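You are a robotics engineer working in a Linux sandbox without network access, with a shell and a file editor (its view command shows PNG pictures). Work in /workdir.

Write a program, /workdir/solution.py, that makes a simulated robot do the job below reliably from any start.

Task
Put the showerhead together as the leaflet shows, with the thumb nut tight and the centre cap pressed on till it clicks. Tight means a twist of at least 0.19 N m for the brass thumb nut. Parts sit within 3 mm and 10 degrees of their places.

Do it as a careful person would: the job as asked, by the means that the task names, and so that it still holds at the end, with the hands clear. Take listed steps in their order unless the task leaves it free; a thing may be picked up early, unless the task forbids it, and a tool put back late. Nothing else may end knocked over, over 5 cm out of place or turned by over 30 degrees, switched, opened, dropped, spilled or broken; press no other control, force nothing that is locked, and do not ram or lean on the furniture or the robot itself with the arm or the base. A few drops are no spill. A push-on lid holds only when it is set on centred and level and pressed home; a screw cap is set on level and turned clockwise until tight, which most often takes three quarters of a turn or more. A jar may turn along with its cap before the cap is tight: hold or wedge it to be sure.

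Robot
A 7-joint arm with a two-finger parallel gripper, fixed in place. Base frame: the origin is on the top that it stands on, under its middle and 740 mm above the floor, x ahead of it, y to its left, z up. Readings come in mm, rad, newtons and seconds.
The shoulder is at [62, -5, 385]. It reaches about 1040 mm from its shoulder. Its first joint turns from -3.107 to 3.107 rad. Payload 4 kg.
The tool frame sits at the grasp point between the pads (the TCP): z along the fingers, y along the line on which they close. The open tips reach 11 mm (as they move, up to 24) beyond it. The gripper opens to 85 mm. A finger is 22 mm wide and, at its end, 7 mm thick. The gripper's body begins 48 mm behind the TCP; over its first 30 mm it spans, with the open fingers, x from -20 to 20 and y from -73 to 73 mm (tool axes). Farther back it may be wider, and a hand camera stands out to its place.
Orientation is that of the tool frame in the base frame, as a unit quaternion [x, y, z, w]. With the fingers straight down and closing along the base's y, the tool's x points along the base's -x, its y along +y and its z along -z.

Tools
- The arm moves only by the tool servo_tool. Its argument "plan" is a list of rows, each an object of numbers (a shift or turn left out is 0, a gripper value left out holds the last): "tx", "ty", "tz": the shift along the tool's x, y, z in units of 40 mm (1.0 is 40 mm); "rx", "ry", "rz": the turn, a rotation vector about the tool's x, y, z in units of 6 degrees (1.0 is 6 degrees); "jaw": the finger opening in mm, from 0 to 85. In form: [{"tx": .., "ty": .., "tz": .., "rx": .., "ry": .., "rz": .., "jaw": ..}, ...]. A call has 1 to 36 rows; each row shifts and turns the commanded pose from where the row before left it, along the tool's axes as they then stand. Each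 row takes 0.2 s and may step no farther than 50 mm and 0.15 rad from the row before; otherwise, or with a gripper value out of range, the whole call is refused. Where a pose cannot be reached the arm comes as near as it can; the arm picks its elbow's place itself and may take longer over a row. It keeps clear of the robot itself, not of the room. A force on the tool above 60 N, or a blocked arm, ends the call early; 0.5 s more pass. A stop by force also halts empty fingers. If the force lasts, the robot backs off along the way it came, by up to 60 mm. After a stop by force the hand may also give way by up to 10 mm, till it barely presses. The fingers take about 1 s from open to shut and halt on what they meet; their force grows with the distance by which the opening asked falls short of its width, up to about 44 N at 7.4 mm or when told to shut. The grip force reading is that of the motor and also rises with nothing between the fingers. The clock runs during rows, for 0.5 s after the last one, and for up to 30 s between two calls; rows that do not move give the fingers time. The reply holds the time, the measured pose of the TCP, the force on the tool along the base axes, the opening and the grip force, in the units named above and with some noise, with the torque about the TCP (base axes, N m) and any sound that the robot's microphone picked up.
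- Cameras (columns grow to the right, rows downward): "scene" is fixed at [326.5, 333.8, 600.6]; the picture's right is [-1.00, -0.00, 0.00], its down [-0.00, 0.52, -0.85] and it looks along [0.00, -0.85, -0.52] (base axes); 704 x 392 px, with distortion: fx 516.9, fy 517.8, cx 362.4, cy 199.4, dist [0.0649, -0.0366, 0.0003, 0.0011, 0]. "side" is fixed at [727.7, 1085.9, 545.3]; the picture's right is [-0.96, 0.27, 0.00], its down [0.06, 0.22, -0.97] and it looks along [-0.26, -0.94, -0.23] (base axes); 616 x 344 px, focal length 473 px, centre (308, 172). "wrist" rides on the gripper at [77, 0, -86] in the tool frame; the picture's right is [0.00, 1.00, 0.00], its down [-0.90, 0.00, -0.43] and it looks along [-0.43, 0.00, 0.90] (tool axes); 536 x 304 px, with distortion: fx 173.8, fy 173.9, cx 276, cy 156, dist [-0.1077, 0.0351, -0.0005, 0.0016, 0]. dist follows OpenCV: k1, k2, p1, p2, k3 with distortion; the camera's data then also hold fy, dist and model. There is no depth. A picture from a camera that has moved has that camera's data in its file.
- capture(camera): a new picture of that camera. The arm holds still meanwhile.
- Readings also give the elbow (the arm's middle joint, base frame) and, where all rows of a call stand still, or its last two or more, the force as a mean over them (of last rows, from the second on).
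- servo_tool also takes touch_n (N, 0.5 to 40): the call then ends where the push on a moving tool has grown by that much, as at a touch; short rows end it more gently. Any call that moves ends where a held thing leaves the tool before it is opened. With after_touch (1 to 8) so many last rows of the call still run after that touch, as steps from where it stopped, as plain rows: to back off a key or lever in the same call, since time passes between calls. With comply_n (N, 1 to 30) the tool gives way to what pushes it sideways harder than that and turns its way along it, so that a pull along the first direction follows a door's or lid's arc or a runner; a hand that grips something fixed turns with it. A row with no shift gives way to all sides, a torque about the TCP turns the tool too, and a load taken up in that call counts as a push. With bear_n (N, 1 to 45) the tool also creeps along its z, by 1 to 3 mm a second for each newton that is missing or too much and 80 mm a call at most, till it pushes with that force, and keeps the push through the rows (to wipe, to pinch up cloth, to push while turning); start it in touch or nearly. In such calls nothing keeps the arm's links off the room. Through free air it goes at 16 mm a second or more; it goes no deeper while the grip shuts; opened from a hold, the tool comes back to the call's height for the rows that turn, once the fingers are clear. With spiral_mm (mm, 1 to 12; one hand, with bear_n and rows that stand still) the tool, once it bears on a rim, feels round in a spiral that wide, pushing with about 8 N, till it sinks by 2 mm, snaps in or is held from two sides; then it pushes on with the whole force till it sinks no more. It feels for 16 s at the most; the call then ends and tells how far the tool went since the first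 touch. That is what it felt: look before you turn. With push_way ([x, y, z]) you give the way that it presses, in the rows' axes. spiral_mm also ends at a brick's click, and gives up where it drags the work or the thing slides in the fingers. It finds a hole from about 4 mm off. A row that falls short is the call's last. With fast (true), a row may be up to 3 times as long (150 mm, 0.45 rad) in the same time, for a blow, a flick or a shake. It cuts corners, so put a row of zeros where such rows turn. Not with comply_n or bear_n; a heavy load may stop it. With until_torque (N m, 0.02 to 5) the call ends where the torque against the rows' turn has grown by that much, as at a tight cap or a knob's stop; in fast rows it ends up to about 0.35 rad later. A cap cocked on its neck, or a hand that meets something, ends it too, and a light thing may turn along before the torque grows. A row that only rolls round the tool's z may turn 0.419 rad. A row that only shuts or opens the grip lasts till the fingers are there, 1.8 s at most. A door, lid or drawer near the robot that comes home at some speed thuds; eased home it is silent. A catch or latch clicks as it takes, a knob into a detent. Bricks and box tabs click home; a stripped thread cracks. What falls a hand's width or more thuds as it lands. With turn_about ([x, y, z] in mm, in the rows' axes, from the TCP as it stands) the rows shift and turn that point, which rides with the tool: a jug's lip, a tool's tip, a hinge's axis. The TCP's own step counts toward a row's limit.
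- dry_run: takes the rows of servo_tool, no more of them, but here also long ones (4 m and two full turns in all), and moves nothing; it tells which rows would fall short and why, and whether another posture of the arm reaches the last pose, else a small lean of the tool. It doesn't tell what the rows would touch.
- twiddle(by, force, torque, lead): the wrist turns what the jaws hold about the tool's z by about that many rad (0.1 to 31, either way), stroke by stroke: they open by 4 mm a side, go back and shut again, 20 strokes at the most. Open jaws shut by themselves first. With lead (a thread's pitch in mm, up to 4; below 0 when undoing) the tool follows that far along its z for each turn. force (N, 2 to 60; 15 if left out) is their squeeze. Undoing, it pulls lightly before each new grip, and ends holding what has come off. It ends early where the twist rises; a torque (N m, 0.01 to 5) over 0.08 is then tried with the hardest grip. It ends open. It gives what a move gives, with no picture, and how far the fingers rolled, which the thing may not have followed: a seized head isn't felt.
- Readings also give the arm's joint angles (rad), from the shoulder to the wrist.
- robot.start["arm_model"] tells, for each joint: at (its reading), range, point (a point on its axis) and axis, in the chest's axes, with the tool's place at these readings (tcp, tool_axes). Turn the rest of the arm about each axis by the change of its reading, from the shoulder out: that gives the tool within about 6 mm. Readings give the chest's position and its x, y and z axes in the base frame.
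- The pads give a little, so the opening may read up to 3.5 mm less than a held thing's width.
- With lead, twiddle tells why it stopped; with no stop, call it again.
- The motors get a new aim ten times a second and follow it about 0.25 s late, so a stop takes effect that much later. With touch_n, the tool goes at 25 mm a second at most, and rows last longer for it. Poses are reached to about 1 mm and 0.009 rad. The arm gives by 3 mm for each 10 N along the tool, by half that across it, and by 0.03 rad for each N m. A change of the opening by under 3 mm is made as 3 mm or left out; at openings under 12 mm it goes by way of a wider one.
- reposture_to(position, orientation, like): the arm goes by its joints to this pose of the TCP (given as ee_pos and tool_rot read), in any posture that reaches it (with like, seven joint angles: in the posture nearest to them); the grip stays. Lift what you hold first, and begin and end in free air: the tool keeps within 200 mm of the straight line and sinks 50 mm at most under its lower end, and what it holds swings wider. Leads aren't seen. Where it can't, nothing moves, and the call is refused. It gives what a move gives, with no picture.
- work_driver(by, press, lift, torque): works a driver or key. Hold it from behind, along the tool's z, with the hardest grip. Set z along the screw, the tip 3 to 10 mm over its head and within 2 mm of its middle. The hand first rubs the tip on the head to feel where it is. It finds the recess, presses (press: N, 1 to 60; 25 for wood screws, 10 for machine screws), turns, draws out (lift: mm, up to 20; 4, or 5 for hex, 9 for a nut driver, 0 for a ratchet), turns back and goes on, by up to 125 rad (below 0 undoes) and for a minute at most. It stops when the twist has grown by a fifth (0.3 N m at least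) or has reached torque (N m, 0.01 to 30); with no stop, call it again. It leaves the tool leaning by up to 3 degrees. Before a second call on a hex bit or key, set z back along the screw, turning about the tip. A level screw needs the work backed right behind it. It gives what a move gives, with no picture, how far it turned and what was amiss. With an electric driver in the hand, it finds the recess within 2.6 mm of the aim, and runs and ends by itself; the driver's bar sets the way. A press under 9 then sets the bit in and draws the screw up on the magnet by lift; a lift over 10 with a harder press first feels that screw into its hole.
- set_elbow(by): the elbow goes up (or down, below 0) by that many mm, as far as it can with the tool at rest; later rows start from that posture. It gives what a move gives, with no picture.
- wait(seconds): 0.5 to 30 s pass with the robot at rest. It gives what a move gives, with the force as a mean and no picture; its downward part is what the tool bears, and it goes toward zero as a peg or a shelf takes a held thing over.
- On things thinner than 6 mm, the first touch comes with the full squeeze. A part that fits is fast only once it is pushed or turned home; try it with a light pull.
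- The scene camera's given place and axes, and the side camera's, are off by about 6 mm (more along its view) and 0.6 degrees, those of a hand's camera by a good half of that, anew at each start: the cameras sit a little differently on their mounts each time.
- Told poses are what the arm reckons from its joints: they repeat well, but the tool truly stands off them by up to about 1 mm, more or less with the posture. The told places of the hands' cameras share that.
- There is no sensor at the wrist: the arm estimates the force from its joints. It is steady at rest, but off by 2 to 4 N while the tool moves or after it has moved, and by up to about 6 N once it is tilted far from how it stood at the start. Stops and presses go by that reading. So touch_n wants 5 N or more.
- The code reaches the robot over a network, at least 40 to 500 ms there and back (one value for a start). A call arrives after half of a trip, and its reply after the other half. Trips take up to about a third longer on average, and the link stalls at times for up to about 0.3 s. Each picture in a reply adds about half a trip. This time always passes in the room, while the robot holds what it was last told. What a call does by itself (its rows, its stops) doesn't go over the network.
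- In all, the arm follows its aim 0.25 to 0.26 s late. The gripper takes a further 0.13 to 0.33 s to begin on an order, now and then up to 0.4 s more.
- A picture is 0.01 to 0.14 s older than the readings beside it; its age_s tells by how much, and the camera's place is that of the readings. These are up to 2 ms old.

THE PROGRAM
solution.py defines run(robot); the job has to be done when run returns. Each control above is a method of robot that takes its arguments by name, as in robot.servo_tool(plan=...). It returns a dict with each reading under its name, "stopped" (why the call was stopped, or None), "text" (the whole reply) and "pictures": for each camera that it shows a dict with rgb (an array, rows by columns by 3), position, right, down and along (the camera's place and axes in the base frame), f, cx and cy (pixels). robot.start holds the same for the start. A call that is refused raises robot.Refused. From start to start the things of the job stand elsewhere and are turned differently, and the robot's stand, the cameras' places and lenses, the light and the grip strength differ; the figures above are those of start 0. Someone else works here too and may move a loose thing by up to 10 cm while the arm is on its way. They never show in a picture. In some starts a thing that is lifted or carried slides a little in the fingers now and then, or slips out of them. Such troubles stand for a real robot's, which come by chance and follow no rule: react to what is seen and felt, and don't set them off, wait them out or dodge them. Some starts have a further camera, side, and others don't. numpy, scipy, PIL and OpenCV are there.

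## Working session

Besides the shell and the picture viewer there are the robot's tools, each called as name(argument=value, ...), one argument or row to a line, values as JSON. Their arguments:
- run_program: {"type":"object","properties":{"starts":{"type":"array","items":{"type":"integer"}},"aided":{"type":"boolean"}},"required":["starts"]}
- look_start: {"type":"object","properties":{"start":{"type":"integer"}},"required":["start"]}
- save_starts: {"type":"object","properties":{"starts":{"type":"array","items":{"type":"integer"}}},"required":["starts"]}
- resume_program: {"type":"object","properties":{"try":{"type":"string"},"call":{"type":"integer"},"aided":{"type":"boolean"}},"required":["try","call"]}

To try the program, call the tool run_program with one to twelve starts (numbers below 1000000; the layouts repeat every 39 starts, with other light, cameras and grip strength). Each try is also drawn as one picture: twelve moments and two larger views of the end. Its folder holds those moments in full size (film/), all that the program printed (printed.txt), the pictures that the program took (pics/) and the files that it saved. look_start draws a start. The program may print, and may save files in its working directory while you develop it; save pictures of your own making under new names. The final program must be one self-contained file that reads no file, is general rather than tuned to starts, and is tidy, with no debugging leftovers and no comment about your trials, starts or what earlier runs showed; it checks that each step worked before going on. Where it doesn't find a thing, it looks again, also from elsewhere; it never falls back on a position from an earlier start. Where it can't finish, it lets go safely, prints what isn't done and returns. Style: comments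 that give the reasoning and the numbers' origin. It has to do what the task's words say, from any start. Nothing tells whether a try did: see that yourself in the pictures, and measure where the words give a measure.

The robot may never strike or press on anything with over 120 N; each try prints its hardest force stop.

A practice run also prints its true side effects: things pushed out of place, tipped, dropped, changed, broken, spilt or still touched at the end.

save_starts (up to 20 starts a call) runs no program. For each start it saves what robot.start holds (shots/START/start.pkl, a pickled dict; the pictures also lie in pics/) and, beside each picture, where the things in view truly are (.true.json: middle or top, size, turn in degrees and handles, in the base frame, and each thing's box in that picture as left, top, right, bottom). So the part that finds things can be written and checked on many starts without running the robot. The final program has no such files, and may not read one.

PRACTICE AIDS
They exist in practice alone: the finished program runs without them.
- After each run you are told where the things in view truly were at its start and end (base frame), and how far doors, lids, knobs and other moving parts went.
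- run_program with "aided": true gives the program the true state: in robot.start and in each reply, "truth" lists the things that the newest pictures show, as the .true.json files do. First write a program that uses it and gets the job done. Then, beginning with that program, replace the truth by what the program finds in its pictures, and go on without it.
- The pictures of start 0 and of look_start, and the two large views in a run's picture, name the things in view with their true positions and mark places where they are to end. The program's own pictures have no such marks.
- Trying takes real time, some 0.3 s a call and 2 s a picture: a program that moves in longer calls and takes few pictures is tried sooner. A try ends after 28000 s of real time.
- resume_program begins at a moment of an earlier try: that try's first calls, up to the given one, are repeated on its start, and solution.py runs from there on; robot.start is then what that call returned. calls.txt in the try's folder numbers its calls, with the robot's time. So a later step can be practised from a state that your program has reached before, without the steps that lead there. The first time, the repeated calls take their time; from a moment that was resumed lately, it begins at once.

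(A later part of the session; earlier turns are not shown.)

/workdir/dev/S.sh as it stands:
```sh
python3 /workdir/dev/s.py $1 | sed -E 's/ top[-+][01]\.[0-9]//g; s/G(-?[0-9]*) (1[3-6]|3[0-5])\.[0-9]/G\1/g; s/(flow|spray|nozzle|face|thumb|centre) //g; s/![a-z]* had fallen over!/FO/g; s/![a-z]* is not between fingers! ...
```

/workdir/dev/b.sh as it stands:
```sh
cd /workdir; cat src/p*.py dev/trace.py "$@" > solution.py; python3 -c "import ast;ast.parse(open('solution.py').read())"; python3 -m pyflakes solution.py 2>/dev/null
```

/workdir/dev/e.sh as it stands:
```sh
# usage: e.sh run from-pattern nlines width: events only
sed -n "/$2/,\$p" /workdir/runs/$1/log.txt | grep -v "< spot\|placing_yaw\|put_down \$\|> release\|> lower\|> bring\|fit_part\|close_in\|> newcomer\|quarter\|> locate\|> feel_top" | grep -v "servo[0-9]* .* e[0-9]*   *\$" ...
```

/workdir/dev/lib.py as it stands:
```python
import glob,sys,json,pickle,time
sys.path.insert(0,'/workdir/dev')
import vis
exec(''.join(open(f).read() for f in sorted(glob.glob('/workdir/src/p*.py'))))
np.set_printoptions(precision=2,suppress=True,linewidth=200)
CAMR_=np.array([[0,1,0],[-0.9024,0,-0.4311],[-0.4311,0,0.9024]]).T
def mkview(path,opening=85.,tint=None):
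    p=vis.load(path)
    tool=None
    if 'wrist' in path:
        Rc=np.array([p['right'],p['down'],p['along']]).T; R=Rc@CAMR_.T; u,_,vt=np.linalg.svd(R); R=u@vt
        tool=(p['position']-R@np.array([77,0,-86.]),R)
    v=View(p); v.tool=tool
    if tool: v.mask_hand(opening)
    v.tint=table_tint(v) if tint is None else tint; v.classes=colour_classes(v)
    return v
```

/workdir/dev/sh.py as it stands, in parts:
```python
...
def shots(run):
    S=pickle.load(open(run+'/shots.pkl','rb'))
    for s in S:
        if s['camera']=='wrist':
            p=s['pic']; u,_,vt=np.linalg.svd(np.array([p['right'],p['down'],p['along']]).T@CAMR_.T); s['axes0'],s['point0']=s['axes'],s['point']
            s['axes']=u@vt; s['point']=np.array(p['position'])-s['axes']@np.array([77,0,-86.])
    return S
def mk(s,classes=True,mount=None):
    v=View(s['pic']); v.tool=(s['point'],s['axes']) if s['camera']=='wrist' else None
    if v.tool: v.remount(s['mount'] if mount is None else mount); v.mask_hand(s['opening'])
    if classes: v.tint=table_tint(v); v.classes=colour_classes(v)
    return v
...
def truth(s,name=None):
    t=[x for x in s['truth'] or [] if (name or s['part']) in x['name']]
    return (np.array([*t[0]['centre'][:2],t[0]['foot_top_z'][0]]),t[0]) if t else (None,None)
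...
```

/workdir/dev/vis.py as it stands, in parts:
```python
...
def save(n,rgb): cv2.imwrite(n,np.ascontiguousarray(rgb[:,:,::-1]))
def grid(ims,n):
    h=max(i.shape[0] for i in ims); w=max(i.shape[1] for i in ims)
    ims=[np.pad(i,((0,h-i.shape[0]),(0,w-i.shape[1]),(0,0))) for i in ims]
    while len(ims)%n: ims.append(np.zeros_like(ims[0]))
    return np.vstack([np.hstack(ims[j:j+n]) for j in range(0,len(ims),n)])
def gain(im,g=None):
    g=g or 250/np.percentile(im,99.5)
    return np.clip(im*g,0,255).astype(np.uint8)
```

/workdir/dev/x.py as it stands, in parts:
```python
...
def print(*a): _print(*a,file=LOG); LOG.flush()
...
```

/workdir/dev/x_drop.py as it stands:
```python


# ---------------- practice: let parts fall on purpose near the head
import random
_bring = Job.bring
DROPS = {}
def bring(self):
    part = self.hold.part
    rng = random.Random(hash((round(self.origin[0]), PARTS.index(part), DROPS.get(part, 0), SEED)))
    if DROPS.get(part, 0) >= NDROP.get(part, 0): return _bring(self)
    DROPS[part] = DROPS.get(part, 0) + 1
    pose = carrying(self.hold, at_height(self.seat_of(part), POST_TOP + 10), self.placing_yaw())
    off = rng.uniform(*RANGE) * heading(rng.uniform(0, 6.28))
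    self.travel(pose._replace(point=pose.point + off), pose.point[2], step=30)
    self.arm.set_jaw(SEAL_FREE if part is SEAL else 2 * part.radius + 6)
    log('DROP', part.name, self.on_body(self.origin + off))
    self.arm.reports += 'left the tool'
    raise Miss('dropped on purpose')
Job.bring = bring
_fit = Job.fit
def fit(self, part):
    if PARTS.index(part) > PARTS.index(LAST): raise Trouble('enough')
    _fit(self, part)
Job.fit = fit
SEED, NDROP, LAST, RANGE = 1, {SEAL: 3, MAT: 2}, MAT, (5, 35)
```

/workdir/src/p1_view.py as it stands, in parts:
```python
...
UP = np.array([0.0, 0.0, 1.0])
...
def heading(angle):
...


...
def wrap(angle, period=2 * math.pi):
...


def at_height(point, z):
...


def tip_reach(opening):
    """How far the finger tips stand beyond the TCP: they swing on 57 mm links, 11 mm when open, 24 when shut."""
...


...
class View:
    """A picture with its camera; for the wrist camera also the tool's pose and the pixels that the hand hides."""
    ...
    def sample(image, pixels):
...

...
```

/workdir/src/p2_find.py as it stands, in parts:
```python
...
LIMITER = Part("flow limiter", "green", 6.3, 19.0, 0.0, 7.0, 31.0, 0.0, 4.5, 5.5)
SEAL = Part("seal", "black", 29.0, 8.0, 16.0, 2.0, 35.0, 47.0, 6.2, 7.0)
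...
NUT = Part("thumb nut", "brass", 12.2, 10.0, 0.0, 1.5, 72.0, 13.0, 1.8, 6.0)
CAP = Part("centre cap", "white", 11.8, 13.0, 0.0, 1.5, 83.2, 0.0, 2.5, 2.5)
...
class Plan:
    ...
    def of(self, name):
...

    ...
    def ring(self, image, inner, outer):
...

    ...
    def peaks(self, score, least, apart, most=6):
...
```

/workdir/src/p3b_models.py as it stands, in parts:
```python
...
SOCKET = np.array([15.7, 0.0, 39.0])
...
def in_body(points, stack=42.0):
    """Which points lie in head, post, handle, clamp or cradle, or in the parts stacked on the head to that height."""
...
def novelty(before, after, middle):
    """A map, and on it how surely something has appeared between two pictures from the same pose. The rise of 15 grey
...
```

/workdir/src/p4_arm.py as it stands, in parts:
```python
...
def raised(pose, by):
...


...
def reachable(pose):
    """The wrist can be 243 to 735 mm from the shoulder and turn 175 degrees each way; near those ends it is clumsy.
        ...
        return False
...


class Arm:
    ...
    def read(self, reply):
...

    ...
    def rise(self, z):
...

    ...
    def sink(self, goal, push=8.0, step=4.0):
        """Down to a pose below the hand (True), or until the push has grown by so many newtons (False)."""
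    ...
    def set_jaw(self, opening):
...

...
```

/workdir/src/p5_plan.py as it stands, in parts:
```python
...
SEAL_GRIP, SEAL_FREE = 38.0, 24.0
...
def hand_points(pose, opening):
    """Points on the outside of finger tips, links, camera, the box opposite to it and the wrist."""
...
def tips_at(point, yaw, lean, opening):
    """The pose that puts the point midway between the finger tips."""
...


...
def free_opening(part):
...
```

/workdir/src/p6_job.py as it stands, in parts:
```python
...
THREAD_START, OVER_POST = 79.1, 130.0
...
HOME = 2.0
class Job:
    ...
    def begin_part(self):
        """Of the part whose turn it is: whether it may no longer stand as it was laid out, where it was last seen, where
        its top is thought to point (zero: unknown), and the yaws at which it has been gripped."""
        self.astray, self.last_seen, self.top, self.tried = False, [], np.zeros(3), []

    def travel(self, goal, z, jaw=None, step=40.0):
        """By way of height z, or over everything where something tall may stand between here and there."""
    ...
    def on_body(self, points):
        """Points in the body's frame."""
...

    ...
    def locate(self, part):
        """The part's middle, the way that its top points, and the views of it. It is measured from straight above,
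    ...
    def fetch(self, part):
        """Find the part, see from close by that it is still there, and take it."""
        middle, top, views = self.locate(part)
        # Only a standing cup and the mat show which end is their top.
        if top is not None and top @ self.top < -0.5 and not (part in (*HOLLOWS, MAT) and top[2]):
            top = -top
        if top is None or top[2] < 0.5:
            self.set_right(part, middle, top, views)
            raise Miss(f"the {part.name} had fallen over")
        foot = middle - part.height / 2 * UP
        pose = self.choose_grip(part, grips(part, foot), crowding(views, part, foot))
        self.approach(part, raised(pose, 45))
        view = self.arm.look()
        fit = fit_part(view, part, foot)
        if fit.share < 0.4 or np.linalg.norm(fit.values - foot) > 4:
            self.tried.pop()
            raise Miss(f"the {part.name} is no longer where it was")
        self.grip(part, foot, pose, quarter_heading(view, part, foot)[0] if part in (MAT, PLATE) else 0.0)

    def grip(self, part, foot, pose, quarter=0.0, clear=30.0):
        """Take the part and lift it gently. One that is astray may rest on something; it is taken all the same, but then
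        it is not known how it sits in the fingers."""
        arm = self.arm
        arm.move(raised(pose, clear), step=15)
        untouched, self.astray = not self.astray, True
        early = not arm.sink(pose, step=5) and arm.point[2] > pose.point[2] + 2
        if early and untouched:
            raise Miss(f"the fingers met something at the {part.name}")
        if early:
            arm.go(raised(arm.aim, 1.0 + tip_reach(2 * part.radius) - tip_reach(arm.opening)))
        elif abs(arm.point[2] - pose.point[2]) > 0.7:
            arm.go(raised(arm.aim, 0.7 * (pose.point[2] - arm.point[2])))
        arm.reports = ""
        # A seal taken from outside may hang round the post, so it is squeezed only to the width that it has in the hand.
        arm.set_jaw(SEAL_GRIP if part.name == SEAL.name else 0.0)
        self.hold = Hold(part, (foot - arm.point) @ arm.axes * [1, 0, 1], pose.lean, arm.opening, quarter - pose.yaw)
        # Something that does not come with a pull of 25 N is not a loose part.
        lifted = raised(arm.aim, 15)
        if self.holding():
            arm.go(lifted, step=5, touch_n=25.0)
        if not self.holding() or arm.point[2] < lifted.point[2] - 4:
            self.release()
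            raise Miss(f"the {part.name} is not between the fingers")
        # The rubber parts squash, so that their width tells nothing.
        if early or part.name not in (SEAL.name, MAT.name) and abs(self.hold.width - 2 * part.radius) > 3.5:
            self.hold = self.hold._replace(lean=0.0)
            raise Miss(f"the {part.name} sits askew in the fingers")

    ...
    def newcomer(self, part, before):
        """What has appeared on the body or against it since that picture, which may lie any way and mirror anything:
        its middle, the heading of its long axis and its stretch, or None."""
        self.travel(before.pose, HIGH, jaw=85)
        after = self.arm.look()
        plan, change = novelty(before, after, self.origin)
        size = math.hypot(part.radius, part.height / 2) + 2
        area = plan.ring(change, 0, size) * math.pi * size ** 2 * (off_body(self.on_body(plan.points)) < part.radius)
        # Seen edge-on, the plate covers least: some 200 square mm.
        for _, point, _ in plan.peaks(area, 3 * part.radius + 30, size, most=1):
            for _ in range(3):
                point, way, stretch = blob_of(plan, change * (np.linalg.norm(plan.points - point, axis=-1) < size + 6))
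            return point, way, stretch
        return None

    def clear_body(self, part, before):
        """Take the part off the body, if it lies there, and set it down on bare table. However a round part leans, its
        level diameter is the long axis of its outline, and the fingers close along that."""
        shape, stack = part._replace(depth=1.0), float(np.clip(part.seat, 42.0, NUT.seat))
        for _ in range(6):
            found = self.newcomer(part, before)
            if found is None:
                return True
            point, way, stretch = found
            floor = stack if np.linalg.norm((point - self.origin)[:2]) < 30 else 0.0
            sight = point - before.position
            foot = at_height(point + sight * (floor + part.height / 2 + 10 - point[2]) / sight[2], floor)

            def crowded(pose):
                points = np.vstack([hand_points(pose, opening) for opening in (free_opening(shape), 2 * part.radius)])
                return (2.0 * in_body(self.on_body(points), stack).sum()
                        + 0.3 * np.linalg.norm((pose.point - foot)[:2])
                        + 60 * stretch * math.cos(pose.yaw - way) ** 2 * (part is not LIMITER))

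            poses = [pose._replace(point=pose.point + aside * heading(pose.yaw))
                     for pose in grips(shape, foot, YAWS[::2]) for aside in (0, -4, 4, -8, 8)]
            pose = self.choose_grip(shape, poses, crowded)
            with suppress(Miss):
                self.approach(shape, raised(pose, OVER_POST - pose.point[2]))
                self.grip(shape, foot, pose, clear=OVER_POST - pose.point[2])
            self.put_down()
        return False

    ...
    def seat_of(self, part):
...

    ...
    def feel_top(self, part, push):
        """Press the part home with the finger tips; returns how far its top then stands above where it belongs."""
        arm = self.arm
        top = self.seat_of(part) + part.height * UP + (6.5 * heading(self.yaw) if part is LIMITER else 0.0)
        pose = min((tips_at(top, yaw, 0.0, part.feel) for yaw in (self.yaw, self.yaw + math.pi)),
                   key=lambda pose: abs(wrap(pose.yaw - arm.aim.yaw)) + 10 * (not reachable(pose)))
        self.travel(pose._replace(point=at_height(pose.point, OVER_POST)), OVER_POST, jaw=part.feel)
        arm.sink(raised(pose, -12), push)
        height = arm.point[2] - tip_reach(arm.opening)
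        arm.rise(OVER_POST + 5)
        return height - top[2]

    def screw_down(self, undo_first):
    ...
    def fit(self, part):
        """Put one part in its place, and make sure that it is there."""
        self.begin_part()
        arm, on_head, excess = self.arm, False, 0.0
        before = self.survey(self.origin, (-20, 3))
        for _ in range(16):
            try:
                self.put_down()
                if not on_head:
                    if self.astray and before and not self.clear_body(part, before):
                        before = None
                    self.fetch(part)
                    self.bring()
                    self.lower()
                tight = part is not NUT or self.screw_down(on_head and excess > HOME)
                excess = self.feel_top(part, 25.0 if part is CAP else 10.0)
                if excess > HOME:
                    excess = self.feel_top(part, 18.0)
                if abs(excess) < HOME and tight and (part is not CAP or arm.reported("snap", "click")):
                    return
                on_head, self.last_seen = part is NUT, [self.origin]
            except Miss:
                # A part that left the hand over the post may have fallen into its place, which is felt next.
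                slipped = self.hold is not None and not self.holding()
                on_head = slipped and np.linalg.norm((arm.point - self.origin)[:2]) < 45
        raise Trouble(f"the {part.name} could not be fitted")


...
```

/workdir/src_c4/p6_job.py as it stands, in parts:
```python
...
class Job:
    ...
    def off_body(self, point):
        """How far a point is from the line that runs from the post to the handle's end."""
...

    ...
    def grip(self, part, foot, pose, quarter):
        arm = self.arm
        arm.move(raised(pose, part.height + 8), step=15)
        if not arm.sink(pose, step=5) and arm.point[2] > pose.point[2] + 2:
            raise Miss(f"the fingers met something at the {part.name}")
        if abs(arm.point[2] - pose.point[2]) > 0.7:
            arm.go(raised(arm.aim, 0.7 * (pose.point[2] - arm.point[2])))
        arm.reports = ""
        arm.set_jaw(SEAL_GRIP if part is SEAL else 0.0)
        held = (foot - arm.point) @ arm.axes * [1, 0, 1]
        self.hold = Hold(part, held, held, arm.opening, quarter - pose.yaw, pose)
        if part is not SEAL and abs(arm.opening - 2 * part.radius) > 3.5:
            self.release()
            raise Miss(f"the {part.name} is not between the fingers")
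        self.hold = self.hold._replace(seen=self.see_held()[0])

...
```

```bash
cd /workdir; python3 - <<'E'
import re
p='src/p6_job.py'; s=open(p).read()
def rep(a,b):
    global s
    assert s.count(a)==1,(s.count(a),a)
    s=s.replace(a,b)
rep('''        """Of the part whose turn it is: whether it may no longer stand as it was laid out, where it was last seen, where
        its top is thought to point (zero: unknown), and the yaws at which it has been gripped."""
        self.astray, self.last_seen, self.top, self.tried = False, [], np.zeros(3), []
''','''        """Of the part whose turn it is: whether it may no longer stand as it was laid out, where that was, where it
        was last seen, where its top is thought to point (zero: unknown), and the yaws at which it has been gripped."""
        self.astray, self.laid_out, self.last_seen, self.top, self.tried = False, [], [], np.zeros(3), []
''')
rep('''        middle, top, views = self.locate(part)
''','''        middle, top, views = self.locate(part)
        self.laid_out = self.laid_out or [middle]
''')
rep('''        # A seal taken from outside may hang round the post, so it is squeezed only to the width that it has in the hand.
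        arm.set_jaw(SEAL_GRIP if part.name == SEAL.name else 0.0)
''','''        arm.set_jaw(SEAL_GRIP if part is SEAL else 0.0)
''')
rep('''        area = plan.ring(change, 0, size) * math.pi * size ** 2 * (off_body(self.on_body(plan.points)) < part.radius)
        # Seen edge-on, the plate covers least: some 200 square mm.
        for _, point, _ in plan.peaks(area, 3 * part.radius + 30, size, most=1):
''','''        for vacated in self.laid_out:
            change *= np.linalg.norm((plan.points - vacated)[..., :2], axis=-1) > part.radius + 20
        close = off_body(self.on_body(plan.points)) < part.radius
        # The head mirrors the seal, which shifts the middle of what has changed, but not the ring itself.
        for _, point, _ in plan.peaks(plan.ring(change, 23, 30) * close * (part is SEAL), 0.7, size, most=1):
            return point, 0.0, 0.0
        area = plan.ring(change, 0, size) * math.pi * size ** 2 * close
        # Seen edge-on, the plate covers least: some 200 square mm.
        for _, point, _ in plan.peaks(area, 3 * part.radius + 30, size, most=1):
''')
rep('''        shape, stack = part._replace(depth=1.0), float(np.clip(part.seat, 42.0, NUT.seat))
''','''        shape = part if part is SEAL else part._replace(depth=1.0)
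        stack = float(np.clip(part.seat, SOCKET[2], NUT.seat))
''')
open(p,'w').write(s)
E
cat dev/t44.py; sh dev/S.sh 039 900
```

```text
exec(open('/workdir/dev/sh.py').read())
ims=[]
for run in sorted(glob.glob('/workdir/runs/03[379]_start*')):
    S=shots(run); before=None
    for k,s in enumerate(S):
        if s['part']!=SEAL.name: continue
        if before is None: before=mk(s); continue
        if 'newcomer' not in s['stack']: continue
        f,t=truth(s)
        if f is None or np.linalg.norm((f-s['origin'])[:2])>70: continue
        after=mk(s); plan,change=novelty(before,after,s['origin']); c=np.array(t['centre'])
        near=np.linalg.norm((plan.points-s['origin'])[...,:2],axis=-1)<90
        def up(p): sight=p-after.position; return p+sight*(c[2]-p[2])/sight[2]
        pk=plan.peaks(plan.ring(change,23,30)*near,0.01,30,1)[0]
        p=plan.peaks(plan.ring(change,0,31)*near,0.01,30,1)[0][1]
        for _ in range(3): p,way,st=blob_of(plan,change*(np.linalg.norm(plan.points-p,axis=-1)<37))
        print(run[-11:],k,'off',(c-s['origin']),t['tilt'],'ring err',(up(pk[1])-c)[:2],round(pk[0],2),'blob err',(up(p)-c)[:2])
        if len(ims)<24 and k%2:
            a=vis.gain(View.sample(after.rgb,plan.pixels))[153:233,153:233]; b=np.uint8(np.dstack([change[153:233,153:233]*255]*3))
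            ims+= [cv2.resize(x,(200,200),interpolation=cv2.INTER_CUBIC) for x in (a,b)]
vis.save('/workdir/dev/o.png',vis.grid(ims,8))
== 039_start0 Stopped: the seal was not found. Not fitted: seal, rotor, chamber, mat, plate, nut, cap.
   limi: G 32.7 | seal: G top-3.9 G LEFT#72 G 55.3 G 54.9 G 55.4 1.8 G 56.3 1.1 G 51.2 LEFT#151 c.. !seal was not found! !seal was not found!
== 039_start21 Stopped: the seal was not found. Not fitted: seal, rotor, chamber, mat, plate, nut, cap.
   limi: G 32.9 | seal: G top+4.9 top+3.3 G LEFT#75 G 12.4 G 3.0 LEFT#106 G 12.5 -15.9 G 11.5 -15.5 G 2.7 LEFT#154 G top-4.7 G 12.0 top-4.2 c.. !seal was not found! !seal was not found!
== 039_start4 Stopped: the chamber was not found. Not fitted: chamber, mat, plate, nut, cap.
   limi: G 32.5 | seal: G top-4.9 G G G G G G G top+3.2 | roto: G 57.8 57.9 57.5 57.8 57.6 57.4 57.2 57.5 57.4 top+6.2 top+6.1 G 61.5 -2.9 G LEFT#272 G LEFT#284 G G G G 49.8 | cham: G 48.3 48.2 48.2 48.3 48.3 48.2 48.2 48.1 48.1 top+4.3 top+4.4 G 56.7 -2.6 G 43.4 G 47.9 48.1 47.8 48.0 48.0 48.1 47.9 47.8 48.0 top+4.5 top+4.2 G 57.2 -2.0 G 53.4 21.7 G 44.4 G 58.1 LEFT#538 G 43.6 G LEFT#564 c.. !chamber was not found! !chamber was not found!
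```

```bash
cd /workdir; python3 - <<'E'
p='src/p6_job.py'; s=open(p).read()
def rep(a,b):
    global s
    assert s.count(a)==1,(s.count(a),a)
    s=s.replace(a,b)
rep('''                points = np.vstack([hand_points(pose, opening) for opening in (free_opening(shape), 2 * part.radius)])
                return (2.0 * in_body(self.on_body(points), stack).sum()
                        + 0.3 * np.linalg.norm((pose.point - foot)[:2])
''','''                points = self.on_body(np.vstack([hand_points(pose, opening) for opening in openings]))
                on_limiter = (np.linalg.norm((points - SOCKET)[:, :2], axis=1) < 9) & (points[:, 2] < 50)
                return (2.0 * (in_body(points, stack) | (on_limiter & (part is not LIMITER))).sum()
                        + 0.3 * np.linalg.norm((pose.point - foot)[:2])
''')
rep('''        stack = float(np.clip(part.seat, SOCKET[2], NUT.seat))
''','''        stack = float(np.clip(part.seat, SOCKET[2], NUT.seat))
        openings = (SEAL_FREE - 8, SEAL_FREE) if part is SEAL else (free_opening(part), 2 * part.radius)
''')
rep('''        """Press the part home with the finger tips; returns how far its top then stands above where it belongs."""
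        arm = self.arm
        top = self.seat_of(part) + part.height * UP + (6.5 * heading(self.yaw) if part is LIMITER else 0.0)
        pose = min((tips_at(top, yaw, 0.0, part.feel) for yaw in (self.yaw, self.yaw + math.pi)),
                   key=lambda pose: abs(wrap(pose.yaw - arm.aim.yaw)) + 10 * (not reachable(pose)))
        self.travel(pose._replace(point=at_height(pose.point, OVER_POST)), OVER_POST, jaw=part.feel)
        arm.sink(raised(pose, -12), push)
        height = arm.point[2] - tip_reach(arm.opening)
        arm.rise(OVER_POST + 5)
        return height - top[2]
''','''        """Press the part home with the finger tips; returns how far its top then stands above where it belongs. The
        limp seal may be only partly in its groove, so it is felt twice, crosswise."""
        arm, excesses = self.arm, []
        top = self.seat_of(part) + part.height * UP + (6.5 * heading(self.yaw) if part is LIMITER else 0.0)
        for way in self.yaw + np.radians([45, -45] if part is SEAL else [0]):
            pose = min((tips_at(top, yaw, 0.0, part.feel) for yaw in (way, way + math.pi)),
                       key=lambda pose: abs(wrap(pose.yaw - arm.aim.yaw)) + 10 * (not reachable(pose)))
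            self.travel(pose._replace(point=at_height(pose.point, OVER_POST)), OVER_POST, jaw=part.feel)
            arm.sink(raised(pose, -12), push)
            excesses.append(arm.point[2] - tip_reach(arm.opening) - top[2])
            arm.rise(OVER_POST + 5)
        return max(excesses, key=abs)
''')
rep('''                excess = self.feel_top(part, 25.0 if part is CAP else 10.0)
                if excess > HOME:
                    excess = self.feel_top(part, 18.0)
''','''                excess = self.feel_top(part, push)
                if excess > HOME:
                    self.feel_top(part, push + 8)
                    excess = self.feel_top(part, push)
''')
rep('''        arm, on_head, excess = self.arm, False, 0.0
''','''        # The cap snaps on at about 10 N.
        arm, on_head, excess, push = self.arm, False, 0.0, 25.0 if part is CAP else 10.0
''')
open(p,'w').write(s)
E
sed -i '$d' dev/x_drop.py; echo 'SEED, NDROP, LAST, RANGE = 1, {SEAL: 2, MAT: 2}, MAT, (5, 35)' >> dev/x_drop.py; sh dev/b.sh dev/x_drop.py
```

```text
(no output)
```

run_program(
  starts=[0,4,21],
  aided=true,
)

```text
start 0: the program ran to its end; ended at 597 s after 331 calls; force stops 0; side effects: none; picture: runs/040_start0/film.png
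truly, at the start (base frame, mm): green flow limiter middle [392.0, -426.0, 10.0], turned 19.0 degrees; black seal middle [331.0, -507.0, 20.0], turned 113.0 degrees; orange rotor middle [294.0, -393.0, 5.0], turned -46.0 degrees; white spray chamber middle [74.0, -309.0, 11.0], turned 171.0 degrees; blue nozzle mat middle [362.0, -579.0, 25.0], turned 133.0 degrees; chrome face plate middle [392.0, -651.0, 22.0], turned 98.0 degrees; brass thumb nut middle [200.0, -216.0, 5.0], turned -126.0 degrees; white centre cap middle [202.0, -302.0, 7.0], turned -97.0 degrees
truly, at the end (base frame, mm): black seal middle [212.0, -425.0, 39.0], turned -138.0 degrees; orange rotor middle [212.0, -425.0, 55.0], turned -101.0 degrees; white spray chamber middle [212.0, -425.0, 53.0], turned -144.0 degrees; blue nozzle mat middle [212.0, -424.0, 68.0], turned 10.0 degrees; chrome face plate middle [392.0, -651.0, 22.0], turned 98.0 degrees; brass thumb nut middle [200.0, -216.0, 5.0], turned -126.0 degrees; white centre cap middle [202.0, -302.0, 7.0], turned -97.0 degrees; oak peg board middle [362.0, -579.0, 13.0], turned 113.0 degrees; leaflet middle [-8.0, -686.0, 133.0], turned 119.0 degrees
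Stopped: enough. Not fitted: face plate, thumb nut, centre cap.

start 4: the program ran to its end; ended at 447 s after 241 calls; force stops 0; side effects: none; picture: runs/040_start4/film.png
truly, at the start (base frame, mm): green flow limiter middle [293.0, -359.0, 10.0], turned -73.0 degrees; black seal middle [358.0, -602.0, 20.0], turned 120.0 degrees; orange rotor middle [489.0, -548.0, 5.0], turned 133.0 degrees; white spray chamber middle [388.0, -352.0, 11.0], turned 114.0 degrees; blue nozzle mat middle [397.0, -669.0, 25.0], turned 140.0 degrees; chrome face plate middle [436.0, -737.0, 22.0], turned 105.0 degrees; brass thumb nut middle [208.0, -365.0, 5.0], turned 54.0 degrees; white centre cap middle [114.0, -313.0, 7.0], turned 27.0 degrees; leaflet middle [35.0, -691.0, 133.0], turned 131.0 degrees
truly, at the end (base frame, mm): green flow limiter middle [303.0, -462.0, 41.0], turned -157.0 degrees; black seal middle [318.0, -460.0, 39.0], turned 172.0 degrees; orange rotor middle [319.0, -460.0, 55.0], turned 123.0 degrees; white spray chamber middle [320.0, -460.0, 57.0], turned 85.0 degrees; blue nozzle mat middle [257.0, -454.0, 30.0], turned 139.0 degrees; chrome face plate middle [436.0, -737.0, 22.0], turned 105.0 degrees; brass thumb nut middle [208.0, -365.0, 5.0], turned 54.0 degrees; white centre cap middle [114.0, -313.0, 7.0], turned 27.0 degrees; oak peg board middle [397.0, -669.0, 13.0], turned 120.0 degrees; leaflet middle [35.0, -691.0, 133.0], turned 131.0 degrees
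Stopped: enough. Not fitted: face plate, thumb nut, centre cap.

start 21: the program ran to its end; ended at 564 s after 347 calls; force stops 0; side effects: none; picture: runs/040_start21/film.png
truly, at the start (base frame, mm): green flow limiter middle [553.0, 26.0, 10.0], turned 73.0 degrees; black seal middle [571.0, -82.0, 20.0], turned -170.0 degrees; orange rotor middle [504.0, -256.0, 5.0], turned 64.0 degrees; white spray chamber middle [223.0, -127.0, 11.0], turned -177.0 degrees; blue nozzle mat middle [647.0, -69.0, 25.0], turned -150.0 degrees; chrome face plate middle [724.0, -55.0, 22.0], turned 175.0 degrees; brass thumb nut middle [205.0, -230.0, 5.0], turned 116.0 degrees; white centre cap middle [369.0, -18.0, 7.0], turned 160.0 degrees; leaflet middle [506.0, -432.0, 133.0], turned -175.0 degrees
truly, at the end (base frame, mm): green flow limiter middle [441.0, -113.0, 41.0], turned -57.0 degrees; black seal middle [552.0, -111.0, 13.0], turned 115.0 degrees; orange rotor middle [504.0, -256.0, 5.0], turned 64.0 degrees; white spray chamber middle [223.0, -127.0, 11.0], turned -177.0 degrees; blue nozzle mat middle [649.0, -69.0, 25.0], turned -150.0 degrees; chrome face plate middle [725.0, -55.0, 22.0], turned 175.0 degrees; brass thumb nut middle [205.0, -230.0, 5.0], turned 116.0 degrees; white centre cap middle [369.0, -18.0, 7.0], turned 160.0 degrees; oak peg board middle [649.0, -69.0, 13.0], turned -170.0 degrees; leaflet middle [506.0, -432.0, 133.0], turned -175.0 degrees
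Stopped: the seal could not be fitted. Not fitted: seal, rotor, spray chamber, nozzle mat, face plate, thumb nut, centre cap.
```

```bash
cd /workdir; sh dev/S.sh 040 1200; sh dev/e.sh 040_start21 "DROP seal" 70 170
```

```text
== 040_start0 Stopped: enough. Not fitted: plate, nut, cap.
   limi: G 33.0 | seal: G top+10.2 top+9.8 top+10.9 G 51.4 3.8 G LEFT#124 ! tool)! G 51.2 -16.7 G 53.8 4.8 G 37.3 | roto: G 50.1 | cham: G 43.3 | mat: G top-4.4 G 12.4 top-4.4 G 3.1 G 86.5 !mat slipped out!
== 040_start21 Stopped: the seal could not be fitted. Not fitted: seal, rotor, chamber, mat, plate, nut, cap.
   limi: G 33.2 | seal: G top+5.0 LEFT#68 ! tool)! G -12.5 G top-4.7 G 9.8 -12.6 G 9.8 -12.3 G 9.4 -12.9 G 12.3 -10.4 G 9.8 -12.6 G 11.4 -9.5 G 11.0 ASK -17.6 G MOVED G MOVED G MOVED G MOVED G MOVED G MOVED G MOVED G MOVED G MOVED G MOVED G MOVED !seal could not be fitted!
== 040_start4 Stopped: enough. Not fitted: plate, nut, cap.
   limi: G MOVED G 32.6 | seal: G top-4.9 G -10.7 G | roto: G 50.0 | cham: G 42.8 | mat: G8 top-4.7 G 1.9 1.4 G 8.6
 DROP seal [13.8 -25.45 0. ]
 #61 t98 servo20 [451.21 -99.53 69.33] w 47.6 g 0.4 T10 ["row 18: touch] 
 #64 t107 servo20 [449.91 -99.23 59.43] w 47.6 g 0.4 T10 ["row 20: touch] 
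 < feel_top 4.98
 #67 t116 servo20 [449.61 -100.03 59.43] w 49.3 g 6.2 T18 
 #68 t117 servo3 [449.41 -100.13 115.13] w 46.8 g 0.0 ['row 3: the held thing left the tool; c=m'] 
 ! feel_top Miss('the arm was stopped (row 3: the held thing left the tool; the commanded pose is now the measured one)')
 > clear_body seal view 
 #72 shot15 wrist truth [409. -70. -6.] yaw -109.0 tilt 42
 < newcomer [[411.09 -72.88 25. ],1.16,0.22]
 < choose_grip P([402.95 -68.11 24.76],-30,0)
 > grip seal [409.88 -72.11 0. ] P([402.95 -68.11 24.76],-30,0) {'clear': np.float64(105.24326010303166)}
 #76 t130 servo22 [402.91 -67.82 44.23] w 24.1 g 0.1 T8 ["row 20: touch] 
 #79 t134 servo3 [403.21 -68.62 56.23] w 37.5 g 0.0 T25 foot 13.3
 ! grip Miss('the seal sits askew in the fingers')
 > set_down [470. 50. 0.] 1.60 140.00 
 #82 t146 servo31 [470.01 39.68 30.43] w 38.1 g 0.1 T6 ["row 30: touch] foot -12.5
 #90 shot16 wrist truth [471. 53. 0.] yaw 15.0 tilt 0
 < clear_body True
 > fetch seal 
 #92 shot17 wrist truth [471. 53. 0.] yaw 15.0 tilt 0
 #94 shot18 wrist truth [471. 53. 0.] yaw 15.0 tilt 0
 #96 shot19 wrist truth [471. 53. 0.] yaw 15.0 tilt 0
 < locate [[469.96 53.15 4. ],[0. 0. 1.],[view,view]]
 < choose_grip P([469.96 53.15 24.76],15,0)
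 #99 shot20 wrist truth [471. 53. 0.] yaw 15.0 tilt 0
 > grip seal [469.96 53.15 -0. ] P([469.96 53.15 24.76],15,0) 0.00 
 #101 t173 servo6 [470.48 52.9 25.14] w 24.1 g 0.2 T8 
 #103 t176 servo4 [470.28 53.2 40.54] w 38.4 g 0.1 T25 foot 15.5
 DROP seal [23.49 13.35 0. ]
 #112 t192 servo20 [449.98 -99.2 59.64] w 47.6 g 2.3 T10 ["row 20: touch] 
 #115 t201 servo20 [449.88 -99.3 59.94] w 47.3 g 0.2 T10 ["row 20: touch] 
 < feel_top -4.72
 > clear_body seal view 
 #120 shot21 wrist truth [556. -123. -4.] yaw 121.0 tilt 163
 < newcomer [[539.44 -132.56 25. ],-0.70,0.74]
 < choose_grip P([541.99 -133.55 24.76],60,0)
 > grip seal [541.99 -133.55 0. ] P([541.99 -133.55 24.76],60,0) {'clear': np.float64(105.24326010303166)}
 #124 t215 servo22 [542.08 -133.49 34.54] w 23.5 g 0.4 T8 ["row 22: touch] 
 #127 t220 servo3 [541.98 -133.39 45.44] w 38.4 g 0.1 T25 foot 9.8
 ! grip Miss('the seal sits askew in the fingers')
 > set_down [650. -220. 0.] 1.13 140.00 
 #130 t231 servo33 [650.58 -220.39 23.04] w 32.8 g 1.6 T6 ["row 33: touch] foot -12.6
 #138 shot22 wrist truth [548. -118. -3.] yaw 121.0 tilt 163
 < newcomer [[536.92 -129.96 25. ],-0.58,0.65]
 < choose_grip P([539.4 -130.87 24.76],60,0)
 > grip seal [539.4 -130.87 0. ] P([539.4 -130.87 24.76],60,0) {'clear': np.float64(105.24326010303166)}
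 #142 t252 servo22 [539.97 -131.59 34.13] w 24.4 g 0.5 T8 ["row 22: touch] 
 #145 t256 servo3 [539.27 -131.59 44.53] w 38.4 g 0.1 T25 foot 9.8
 ! grip Miss('the seal sits askew in the fingers')
 > set_down [650. -220. 0.] 1.13 140.00 
 #148 t268 servo33 [650.97 -220.49 22.43] w 38.4 g 0.1 T6 ["row 32: touch] foot -12.3
 #156 shot23 wrist truth [548. -117. -3.] yaw 120.0 tilt 163
 < newcomer [[536.17 -130.02 25. ],-0.54,0.68]
 < choose_grip P([538.62 -130.94 24.76],60,0)
 > grip seal [538.62 -130.94 0. ] P([538.62 -130.94 24.76],60,0) {'clear': np.float64(105.24326010303166)}
 #160 t288 servo22 [539.09 -130.39 34.03] w 24.4 g 0.4 T8 ["row 22: touch] 
 #163 t293 servo3 [538.69 -131.29 44.83] w 38.4 g 0.0 T25 foot 9.4
 ! grip Miss('the seal sits askew in the fingers')
 > set_down [650. -220. 0.] 1.13 140.00 
 #166 t304 servo33 [650.49 -219.29 22.53] w 38.4 g 0.3 T6 ["row 32: touch] foot -12.9
 #174 shot24 wrist truth [547. -117. -3.] yaw 119.0 tilt 163
 < newcomer [[536.26 -130.87 25. ],-0.52,0.67]
 < choose_grip P([538.72 -131.81 24.76],-80,0)
 > grip seal [538.72 -131.81 0. ] P([538.72 -131.81 24.76],-80,0) {'clear': np.float64(105.24326010303166)}
 #178 t324 servo22 [539.29 -131.89 33.64] w 23.5 g 0.1 T8 ["row 22: touch] 
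 #181 t328 servo3 [538.69 -131.89 45.14] w 38.4 g 0.0 T25 foot 12.3
 ! grip Miss('the seal sits askew in the fingers')
 > set_down [650. -220. 0.] 1.13 140.00 
 #184 t342 servo34 [650.49 -219.09 22.44] w 38.4 g 0.1 T6 ["row 32: touch] foot -10.4
```

```bash
cd /workdir; sh dev/e.sh 040_start4 "DROP nozzle" 70 170; cat dev/sh.py; cat dev/vis.py
```

```text
 DROP nozzle mat [-11.21 -3.2 0. ]
 #196 t360 servo13 [318.38 -458.59 87.72] w 12.7 g 0.0 T10 ["row 13: touch] 
 < feel_top -4.68
 > clear_body nozzle mat view 
 #201 shot35 wrist truth [362. -441. -6.] yaw 103.0 tilt 59
 < newcomer [[360.81 -443.39 25. ],-1.21,0.59]
 < choose_grip P([365.72 -440.74 20.43],30,0)
 > grip nozzle mat [362.25 -442.74 0. ] P([365.72 -440.74 20.43],30,0) {'clear': np.float64(109.57016209501509)}
 #205 t378 servo22 [365.28 -441.4 22.82] w 71.3 g 3.0 T8 
 #208 t383 servo3 [361.48 -433.2 30.12] w 42.4 g 27.6 T25 foot 1.9
 > set_down [-40. -370. 0.] -0.35 140.00 
 #211 t396 servo35 [-36.42 -372. 29.62] w 37.2 g 30.4 T6 ["row 30: touch] foot 1.4
 #218 shot36 wrist truth [-54. -364. 0.] yaw 47.0 tilt 0
 < clear_body True
 > fetch nozzle mat 
 #220 shot37 wrist truth [-54. -364. 0.] yaw 47.0 tilt 0
 #222 shot38 wrist truth [-54. -364. 0.] yaw 47.0 tilt 0
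 < locate [[-53.8 -363.08 2. ],[0. 0. 1.],[view,view]]
 < choose_grip P([-52.24 -357.29 20.23],-105,0)
 #225 shot39 wrist truth [-54. -364. 0.] yaw 47.0 tilt 0
 > grip nozzle mat [-53.8 -363.08 -0. ] P([-52.24 -357.29 20.23],-105,0) -0.74 
 #227 t420 servo6 [-52.02 -356.99 20.21] w 70.4 g 0.1 T8 
 #229 t424 servo4 [-51.72 -356.69 35.51] w 30.8 g 32.1 T25 foot 8.6
 DROP nozzle mat [25.72 -3.16 0. ]
 #237 t441 servo13 [318.58 -458.59 92.31] w 12.7 g 0.0 T10 ["row 13: touch] 
 < feel_top -0.09
#241 shot40 wrist truth [257. -454. -3.] yaw 139.0 tilt 130
END [318.32 -458.6 0. ] 3.31611153403955 [0.16 -3.33 -0.48 -0. 0. -0. ] [0.09 1.01 -0.4 ]
exec(open('/workdir/dev/lib.py').read())
def shots(run):
    S=pickle.load(open(run+'/shots.pkl','rb'))
    for s in S:
        if s['camera']=='wrist':
            p=s['pic']; u,_,vt=np.linalg.svd(np.array([p['right'],p['down'],p['along']]).T@CAMR_.T); s['axes0'],s['point0']=s['axes'],s['point']
            s['axes']=u@vt; s['point']=np.array(p['position'])-s['axes']@np.array([77,0,-86.])
    return S
def mk(s,classes=True,mount=None):
    v=View(s['pic']); v.tool=(s['point'],s['axes']) if s['camera']=='wrist' else None
    if v.tool: v.remount(s['mount'] if mount is None else mount); v.mask_hand(s['opening'])
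    if classes: v.tint=table_tint(v); v.classes=colour_classes(v)
    return v
def partof(s): return [p for p in PARTS if p.name==s['part']][0]
def truth(s,name=None):
    t=[x for x in s['truth'] or [] if (name or s['part']) in x['name']]
    return (np.array([*t[0]['centre'][:2],t[0]['foot_top_z'][0]]),t[0]) if t else (None,None)
def draw(v,outs,o,A,h,size=340):
    px=v.project(o); x0,y0=px[0]-h,px[1]-h; k=size/(2*h)
    M=np.array([[k,0,-(x0)*k],[0,k,-(y0)*k]]); im=cv2.warpAffine(vis.gain(v.rgb),M,(size,size),flags=cv2.INTER_CUBIC)
    for ol in outs:
        if len(ol.points):
            for p in v.project(o+ol.points@A.T): cv2.circle(im,(int(round((p[0]-x0)*k)),int(round((p[1]-y0)*k))),1,(255,0,255),-1)
    return im
import numpy as np, cv2, json, glob, math
def load(path):
    d=json.load(open(path.replace('.png','.json')))
    for k in ('position','right','down','along','dist'):
        if k in d: d[k]=np.array(d[k],float)
    d['rgb']=cv2.imread(path)[:,:,::-1].copy()
    return d
def KD(p):
    return np.array([[p['f'],0,p['cx']],[0,p.get('fy',p['f']),p['cy']],[0,0,1.]]), np.array(p.get('dist',np.zeros(5)),float)
def proj(p,X):
    X=np.asarray(X,float); d=X-p['position']
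    z=d@p['along']; x=d@p['right']/z; y=d@p['down']/z
    k1,k2,p1,p2,k3=p.get('dist',np.zeros(5)); r2=x*x+y*y; g=1+r2*(k1+r2*(k2+r2*k3))
    xd=x*g+2*p1*x*y+p2*(r2+2*x*x); yd=y*g+p1*(r2+2*y*y)+2*p2*x*y
    return np.stack([p['f']*xd+p['cx'],p.get('fy',p['f'])*yd+p['cy']],-1)
def ray(p,uv):
    K,D=KD(p); uv=np.asarray(uv,float).reshape(-1,1,2)
    n=cv2.undistortPointsIter(uv,K,D,None,None,(3,50,1e-9)).reshape(-1,2)
    return n[:,:1]*p['right']+n[:,1:]*p['down']+p['along']
def onz(p,uv,z):
    r=ray(p,uv); return p['position']+r*((z-p['position'][2])/r[:,2:])
def plane(p,o,eu,ev,hu,hv,s):
    """resample picture on the plane o+u*eu+v*ev ; v up"""
    u=np.arange(-hu,hu+1e-9,s); v=np.arange(hv,-hv-1e-9,-s)
    U,V=np.meshgrid(u,v); X=np.array(o,float)+U[...,None]*np.array(eu,float)+V[...,None]*np.array(ev,float)
    m=proj(p,X).astype(np.float32)
    return cv2.remap(p['rgb'],m[...,0],m[...,1],cv2.INTER_CUBIC)
def ortho(p,c,h,s): return plane(p,c,[1,0,0],[0,1,0],h,h,s)
def save(n,rgb): cv2.imwrite(n,np.ascontiguousarray(rgb[:,:,::-1]))
def grid(ims,n):
    h=max(i.shape[0] for i in ims); w=max(i.shape[1] for i in ims)
    ims=[np.pad(i,((0,h-i.shape[0]),(0,w-i.shape[1]),(0,0))) for i in ims]
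    while len(ims)%n: ims.append(np.zeros_like(ims[0]))
    return np.vstack([np.hstack(ims[j:j+n]) for j in range(0,len(ims),n)])
def gain(im,g=None):
    g=g or 250/np.percentile(im,99.5)
    return np.clip(im*g,0,255).astype(np.uint8)
```

View /workdir/runs/040_start21/film.png

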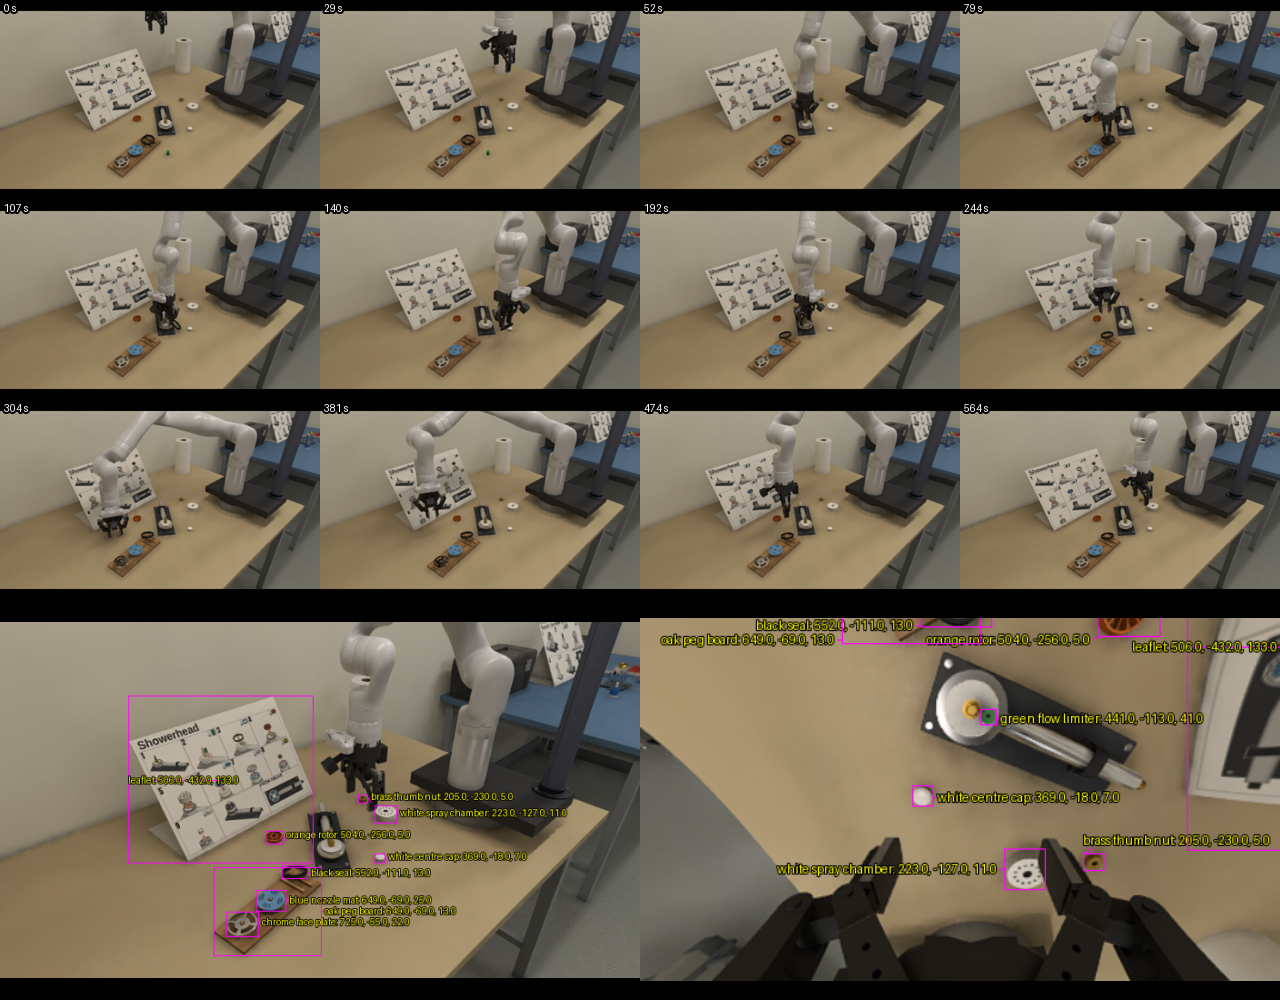

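```bash
cd /workdir; for r in runs/0[0-3]*_start*; do [ -f $r/log.txt ] || continue; grep -q DROP $r/log.txt && continue; grep -n "left the tool" $r/log.txt | grep -v "Miss" | head -2 | while IFS=: read n rest; do p=$(head -$n $r/log.txt | grep "^> fit" | tail -1); g=$(head -$n $r/log.txt | grep "> grip\|> take\|> pick" | tail -1 | sed -E 's/ +/ /g' | cut -c1-60); echo "$(basename $r) $p |$g| $(echo $rest | sed -E 's/F \[[^]]*\] Tz [-0-9.]* //; s/ J3 .* e[0-9]+//' | cut -c1-110)"; done; done | tail -30
python3 - <<'E'
exec(open('/workdir/dev/sh.py').read())
S=shots('/workdir/runs/040_start4')
for k,s in enumerate(S[30:],30):
    f,t=truth(s,'chamber'); print(k,s['call'],s['stack'],f,t and (t['yaw'],t['tilt']))
E
```

```text
020_start9 > fit nozzle mat  | > pick nozzle mat [] | #129 t181 servo7 [ 367.6 -376.9 115.2] w 50.8 g 0.0 ['stopped in row 6: the held thing left the tool']
023_start13 > fit centre cap  | > grip centre cap [666.45 168.4 -0. ] P([666.45 168.4 27.04| #336 t558 servo3 [666.18 168.41 126.08] w 0.0 g 15.8 ['stopped in row 3: the held thing left the tool; c=m']
023_start25 > fit thumb nut  | > grip thumb nut [ 40.98 -426.42 -0. ] P([ 40.98 -426.42 26| #193 t284 servo18 [ 60.75 -430.75 124.31] w 0.0 g 20.7 ['heard: thud', 'stopped in row 4: the held thing left 
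028_start14  | > grip flow limiter [277. 321. 0.] P([277. 321. 31.39],136,| #50 t83 servo2 [277.14 321.17 45.97] w 0.0 g 17.0 ['stopped in row 2: the held thing left the tool; c=m']
028_start14  | > grip flow limiter [277. 321. 0.] P([277. 321. 31.39],136,| MISS the arm was stopped (stopped in row 2: the held thing left the tool; the commanded pose is now the measur
032_start30 > fit face plate  | > grip face plate [-13.12 293.16 20. ] P([-13.12 293.16 38.| #171 t253 servo1 [210.02 496.67 116.64] w 43.2 g 1.5 ['stopped in row 1: the held thing left the tool; c=m']
032_start37 > fit face plate  | > grip face plate [ 286.01 -110.89 20. ] P([ 287.18 -111.57| #157 t247 servo9 [ 372.27 -124.78 116.15] w 38.1 g 1.1 ['stopped in row 3: the held thing left the tool; c=m']
032_start37 > fit face plate  | > grip face plate [ 317.59 -115.78 20. ] P([ 317.59 -115.78| #169 t263 servo3 [ 318.47 -115.68 38.23] w 11.2 g 0.0 ['stopped in row 1: the held thing left the tool; c=m']
036_start16 > fit thumb nut  | > grip thumb nut [ 61.82 -290.81 -0. ] P([ 61.82 -290.81 25| #211 t353 servo3 [ 61.84 -290.58 123.91] w 0.0 g 15.6 ['stopped in row 3: the held thing left the tool; c=m']
036_start17 > fit face plate  | > grip face plate [-130.5 -461. 0. ] P([-130.5 -461. 20.34]| #692 t1073 servo21 [-130.12 -340.61 140.35] w 0.0 g 24.0 ['heard: thud', 'stops so far: 11, the hardest at 60 
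036_start17 > fit face plate  | > grip face plate [-160. -310. 0.] P([-160. -310. 20.34],17| #1547 t2417 servo23 [-159.93 -343.33 140.25] w 0.0 g 24.0 ['heard: thud', 'stops so far: 26, the hardest at 60
036_start36 > fit centre cap  | > grip centre cap [-134.54 -468.53 0. ] P([-134.54 -468.53 | #320 t697 servo11 [ 12.58 -464.09 308.63] w 0.0 g 24.1 ['heard: thud', 'stopped in row 6: the held thing left 
036_start9 > fit spray chamber  | > grip spray chamber [ 107.42 -178.59 -0. ] P([ 108.8 -183.| #111 t167 servo9 [ 190.13 -264.93 120.71] w 20.4 g 1.3 ['heard: thud', 'stopped in row 5: the held thing left 
30 160 ['fit', 'fetch'] [ 388. -352.    0.] (114.0, 0)
31 177 ['fit'] [ 318. -460.   43.] (105.0, 0)
32 179 ['fit', 'fetch', 'locate'] [ 318. -460.   43.] (105.0, 0)
33 181 ['fit', 'fetch', 'locate', 'close_in'] [ 318. -460.   43.] (105.0, 0)
34 184 ['fit', 'fetch'] [ 318. -460.   43.] (105.0, 0)
35 201 ['fit', 'clear_body', 'newcomer'] [ 318. -460.   43.] (103.0, 0)
36 218 ['fit', 'clear_body', 'newcomer'] [ 320. -460.   42.] (85.0, 9)
37 220 ['fit', 'fetch', 'locate'] [ 320. -460.   42.] (85.0, 9)
38 222 ['fit', 'fetch', 'locate', 'close_in'] [ 320. -460.   42.] (85.0, 9)
39 225 ['fit', 'fetch'] [ 320. -460.   42.] (85.0, 9)
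40 241 [] [ 320. -460.   42.] (85.0, 9)
```

```bash
cd /workdir; cat > dev/t45.py <<'E'
exec(open('/workdir/dev/sh.py').read())
ims=[]
for run in ['039_start21','040_start21','040_start4','040_start0']:
    S=shots('/workdir/runs/'+run); before={}
    n=0
    for k,s in enumerate(S):
        if not s['part']: continue
        if s['part'] not in before: before[s['part']]=mk(s); continue
        if 'newcomer' not in s['stack']: continue
        n+=1
        if n not in (1,3): continue
        after=mk(s); plan,change=novelty(before[s['part']],after,s['origin'])
        c2=change*(1-plan.of('ground'))
        sl=np.s_[93:293,93:293]
        ims+=[cv2.resize(x,(200,200)) for x in (vis.gain(View.sample(after.rgb,plan.pixels))[sl], np.uint8(np.dstack([change[sl]*255]*3)), np.uint8(np.dstack([c2[sl]*255]*3)))]
vis.save('/workdir/dev/o.png',vis.grid(ims,6))
E
python3 dev/t45.py
```

```text
(no output)
```

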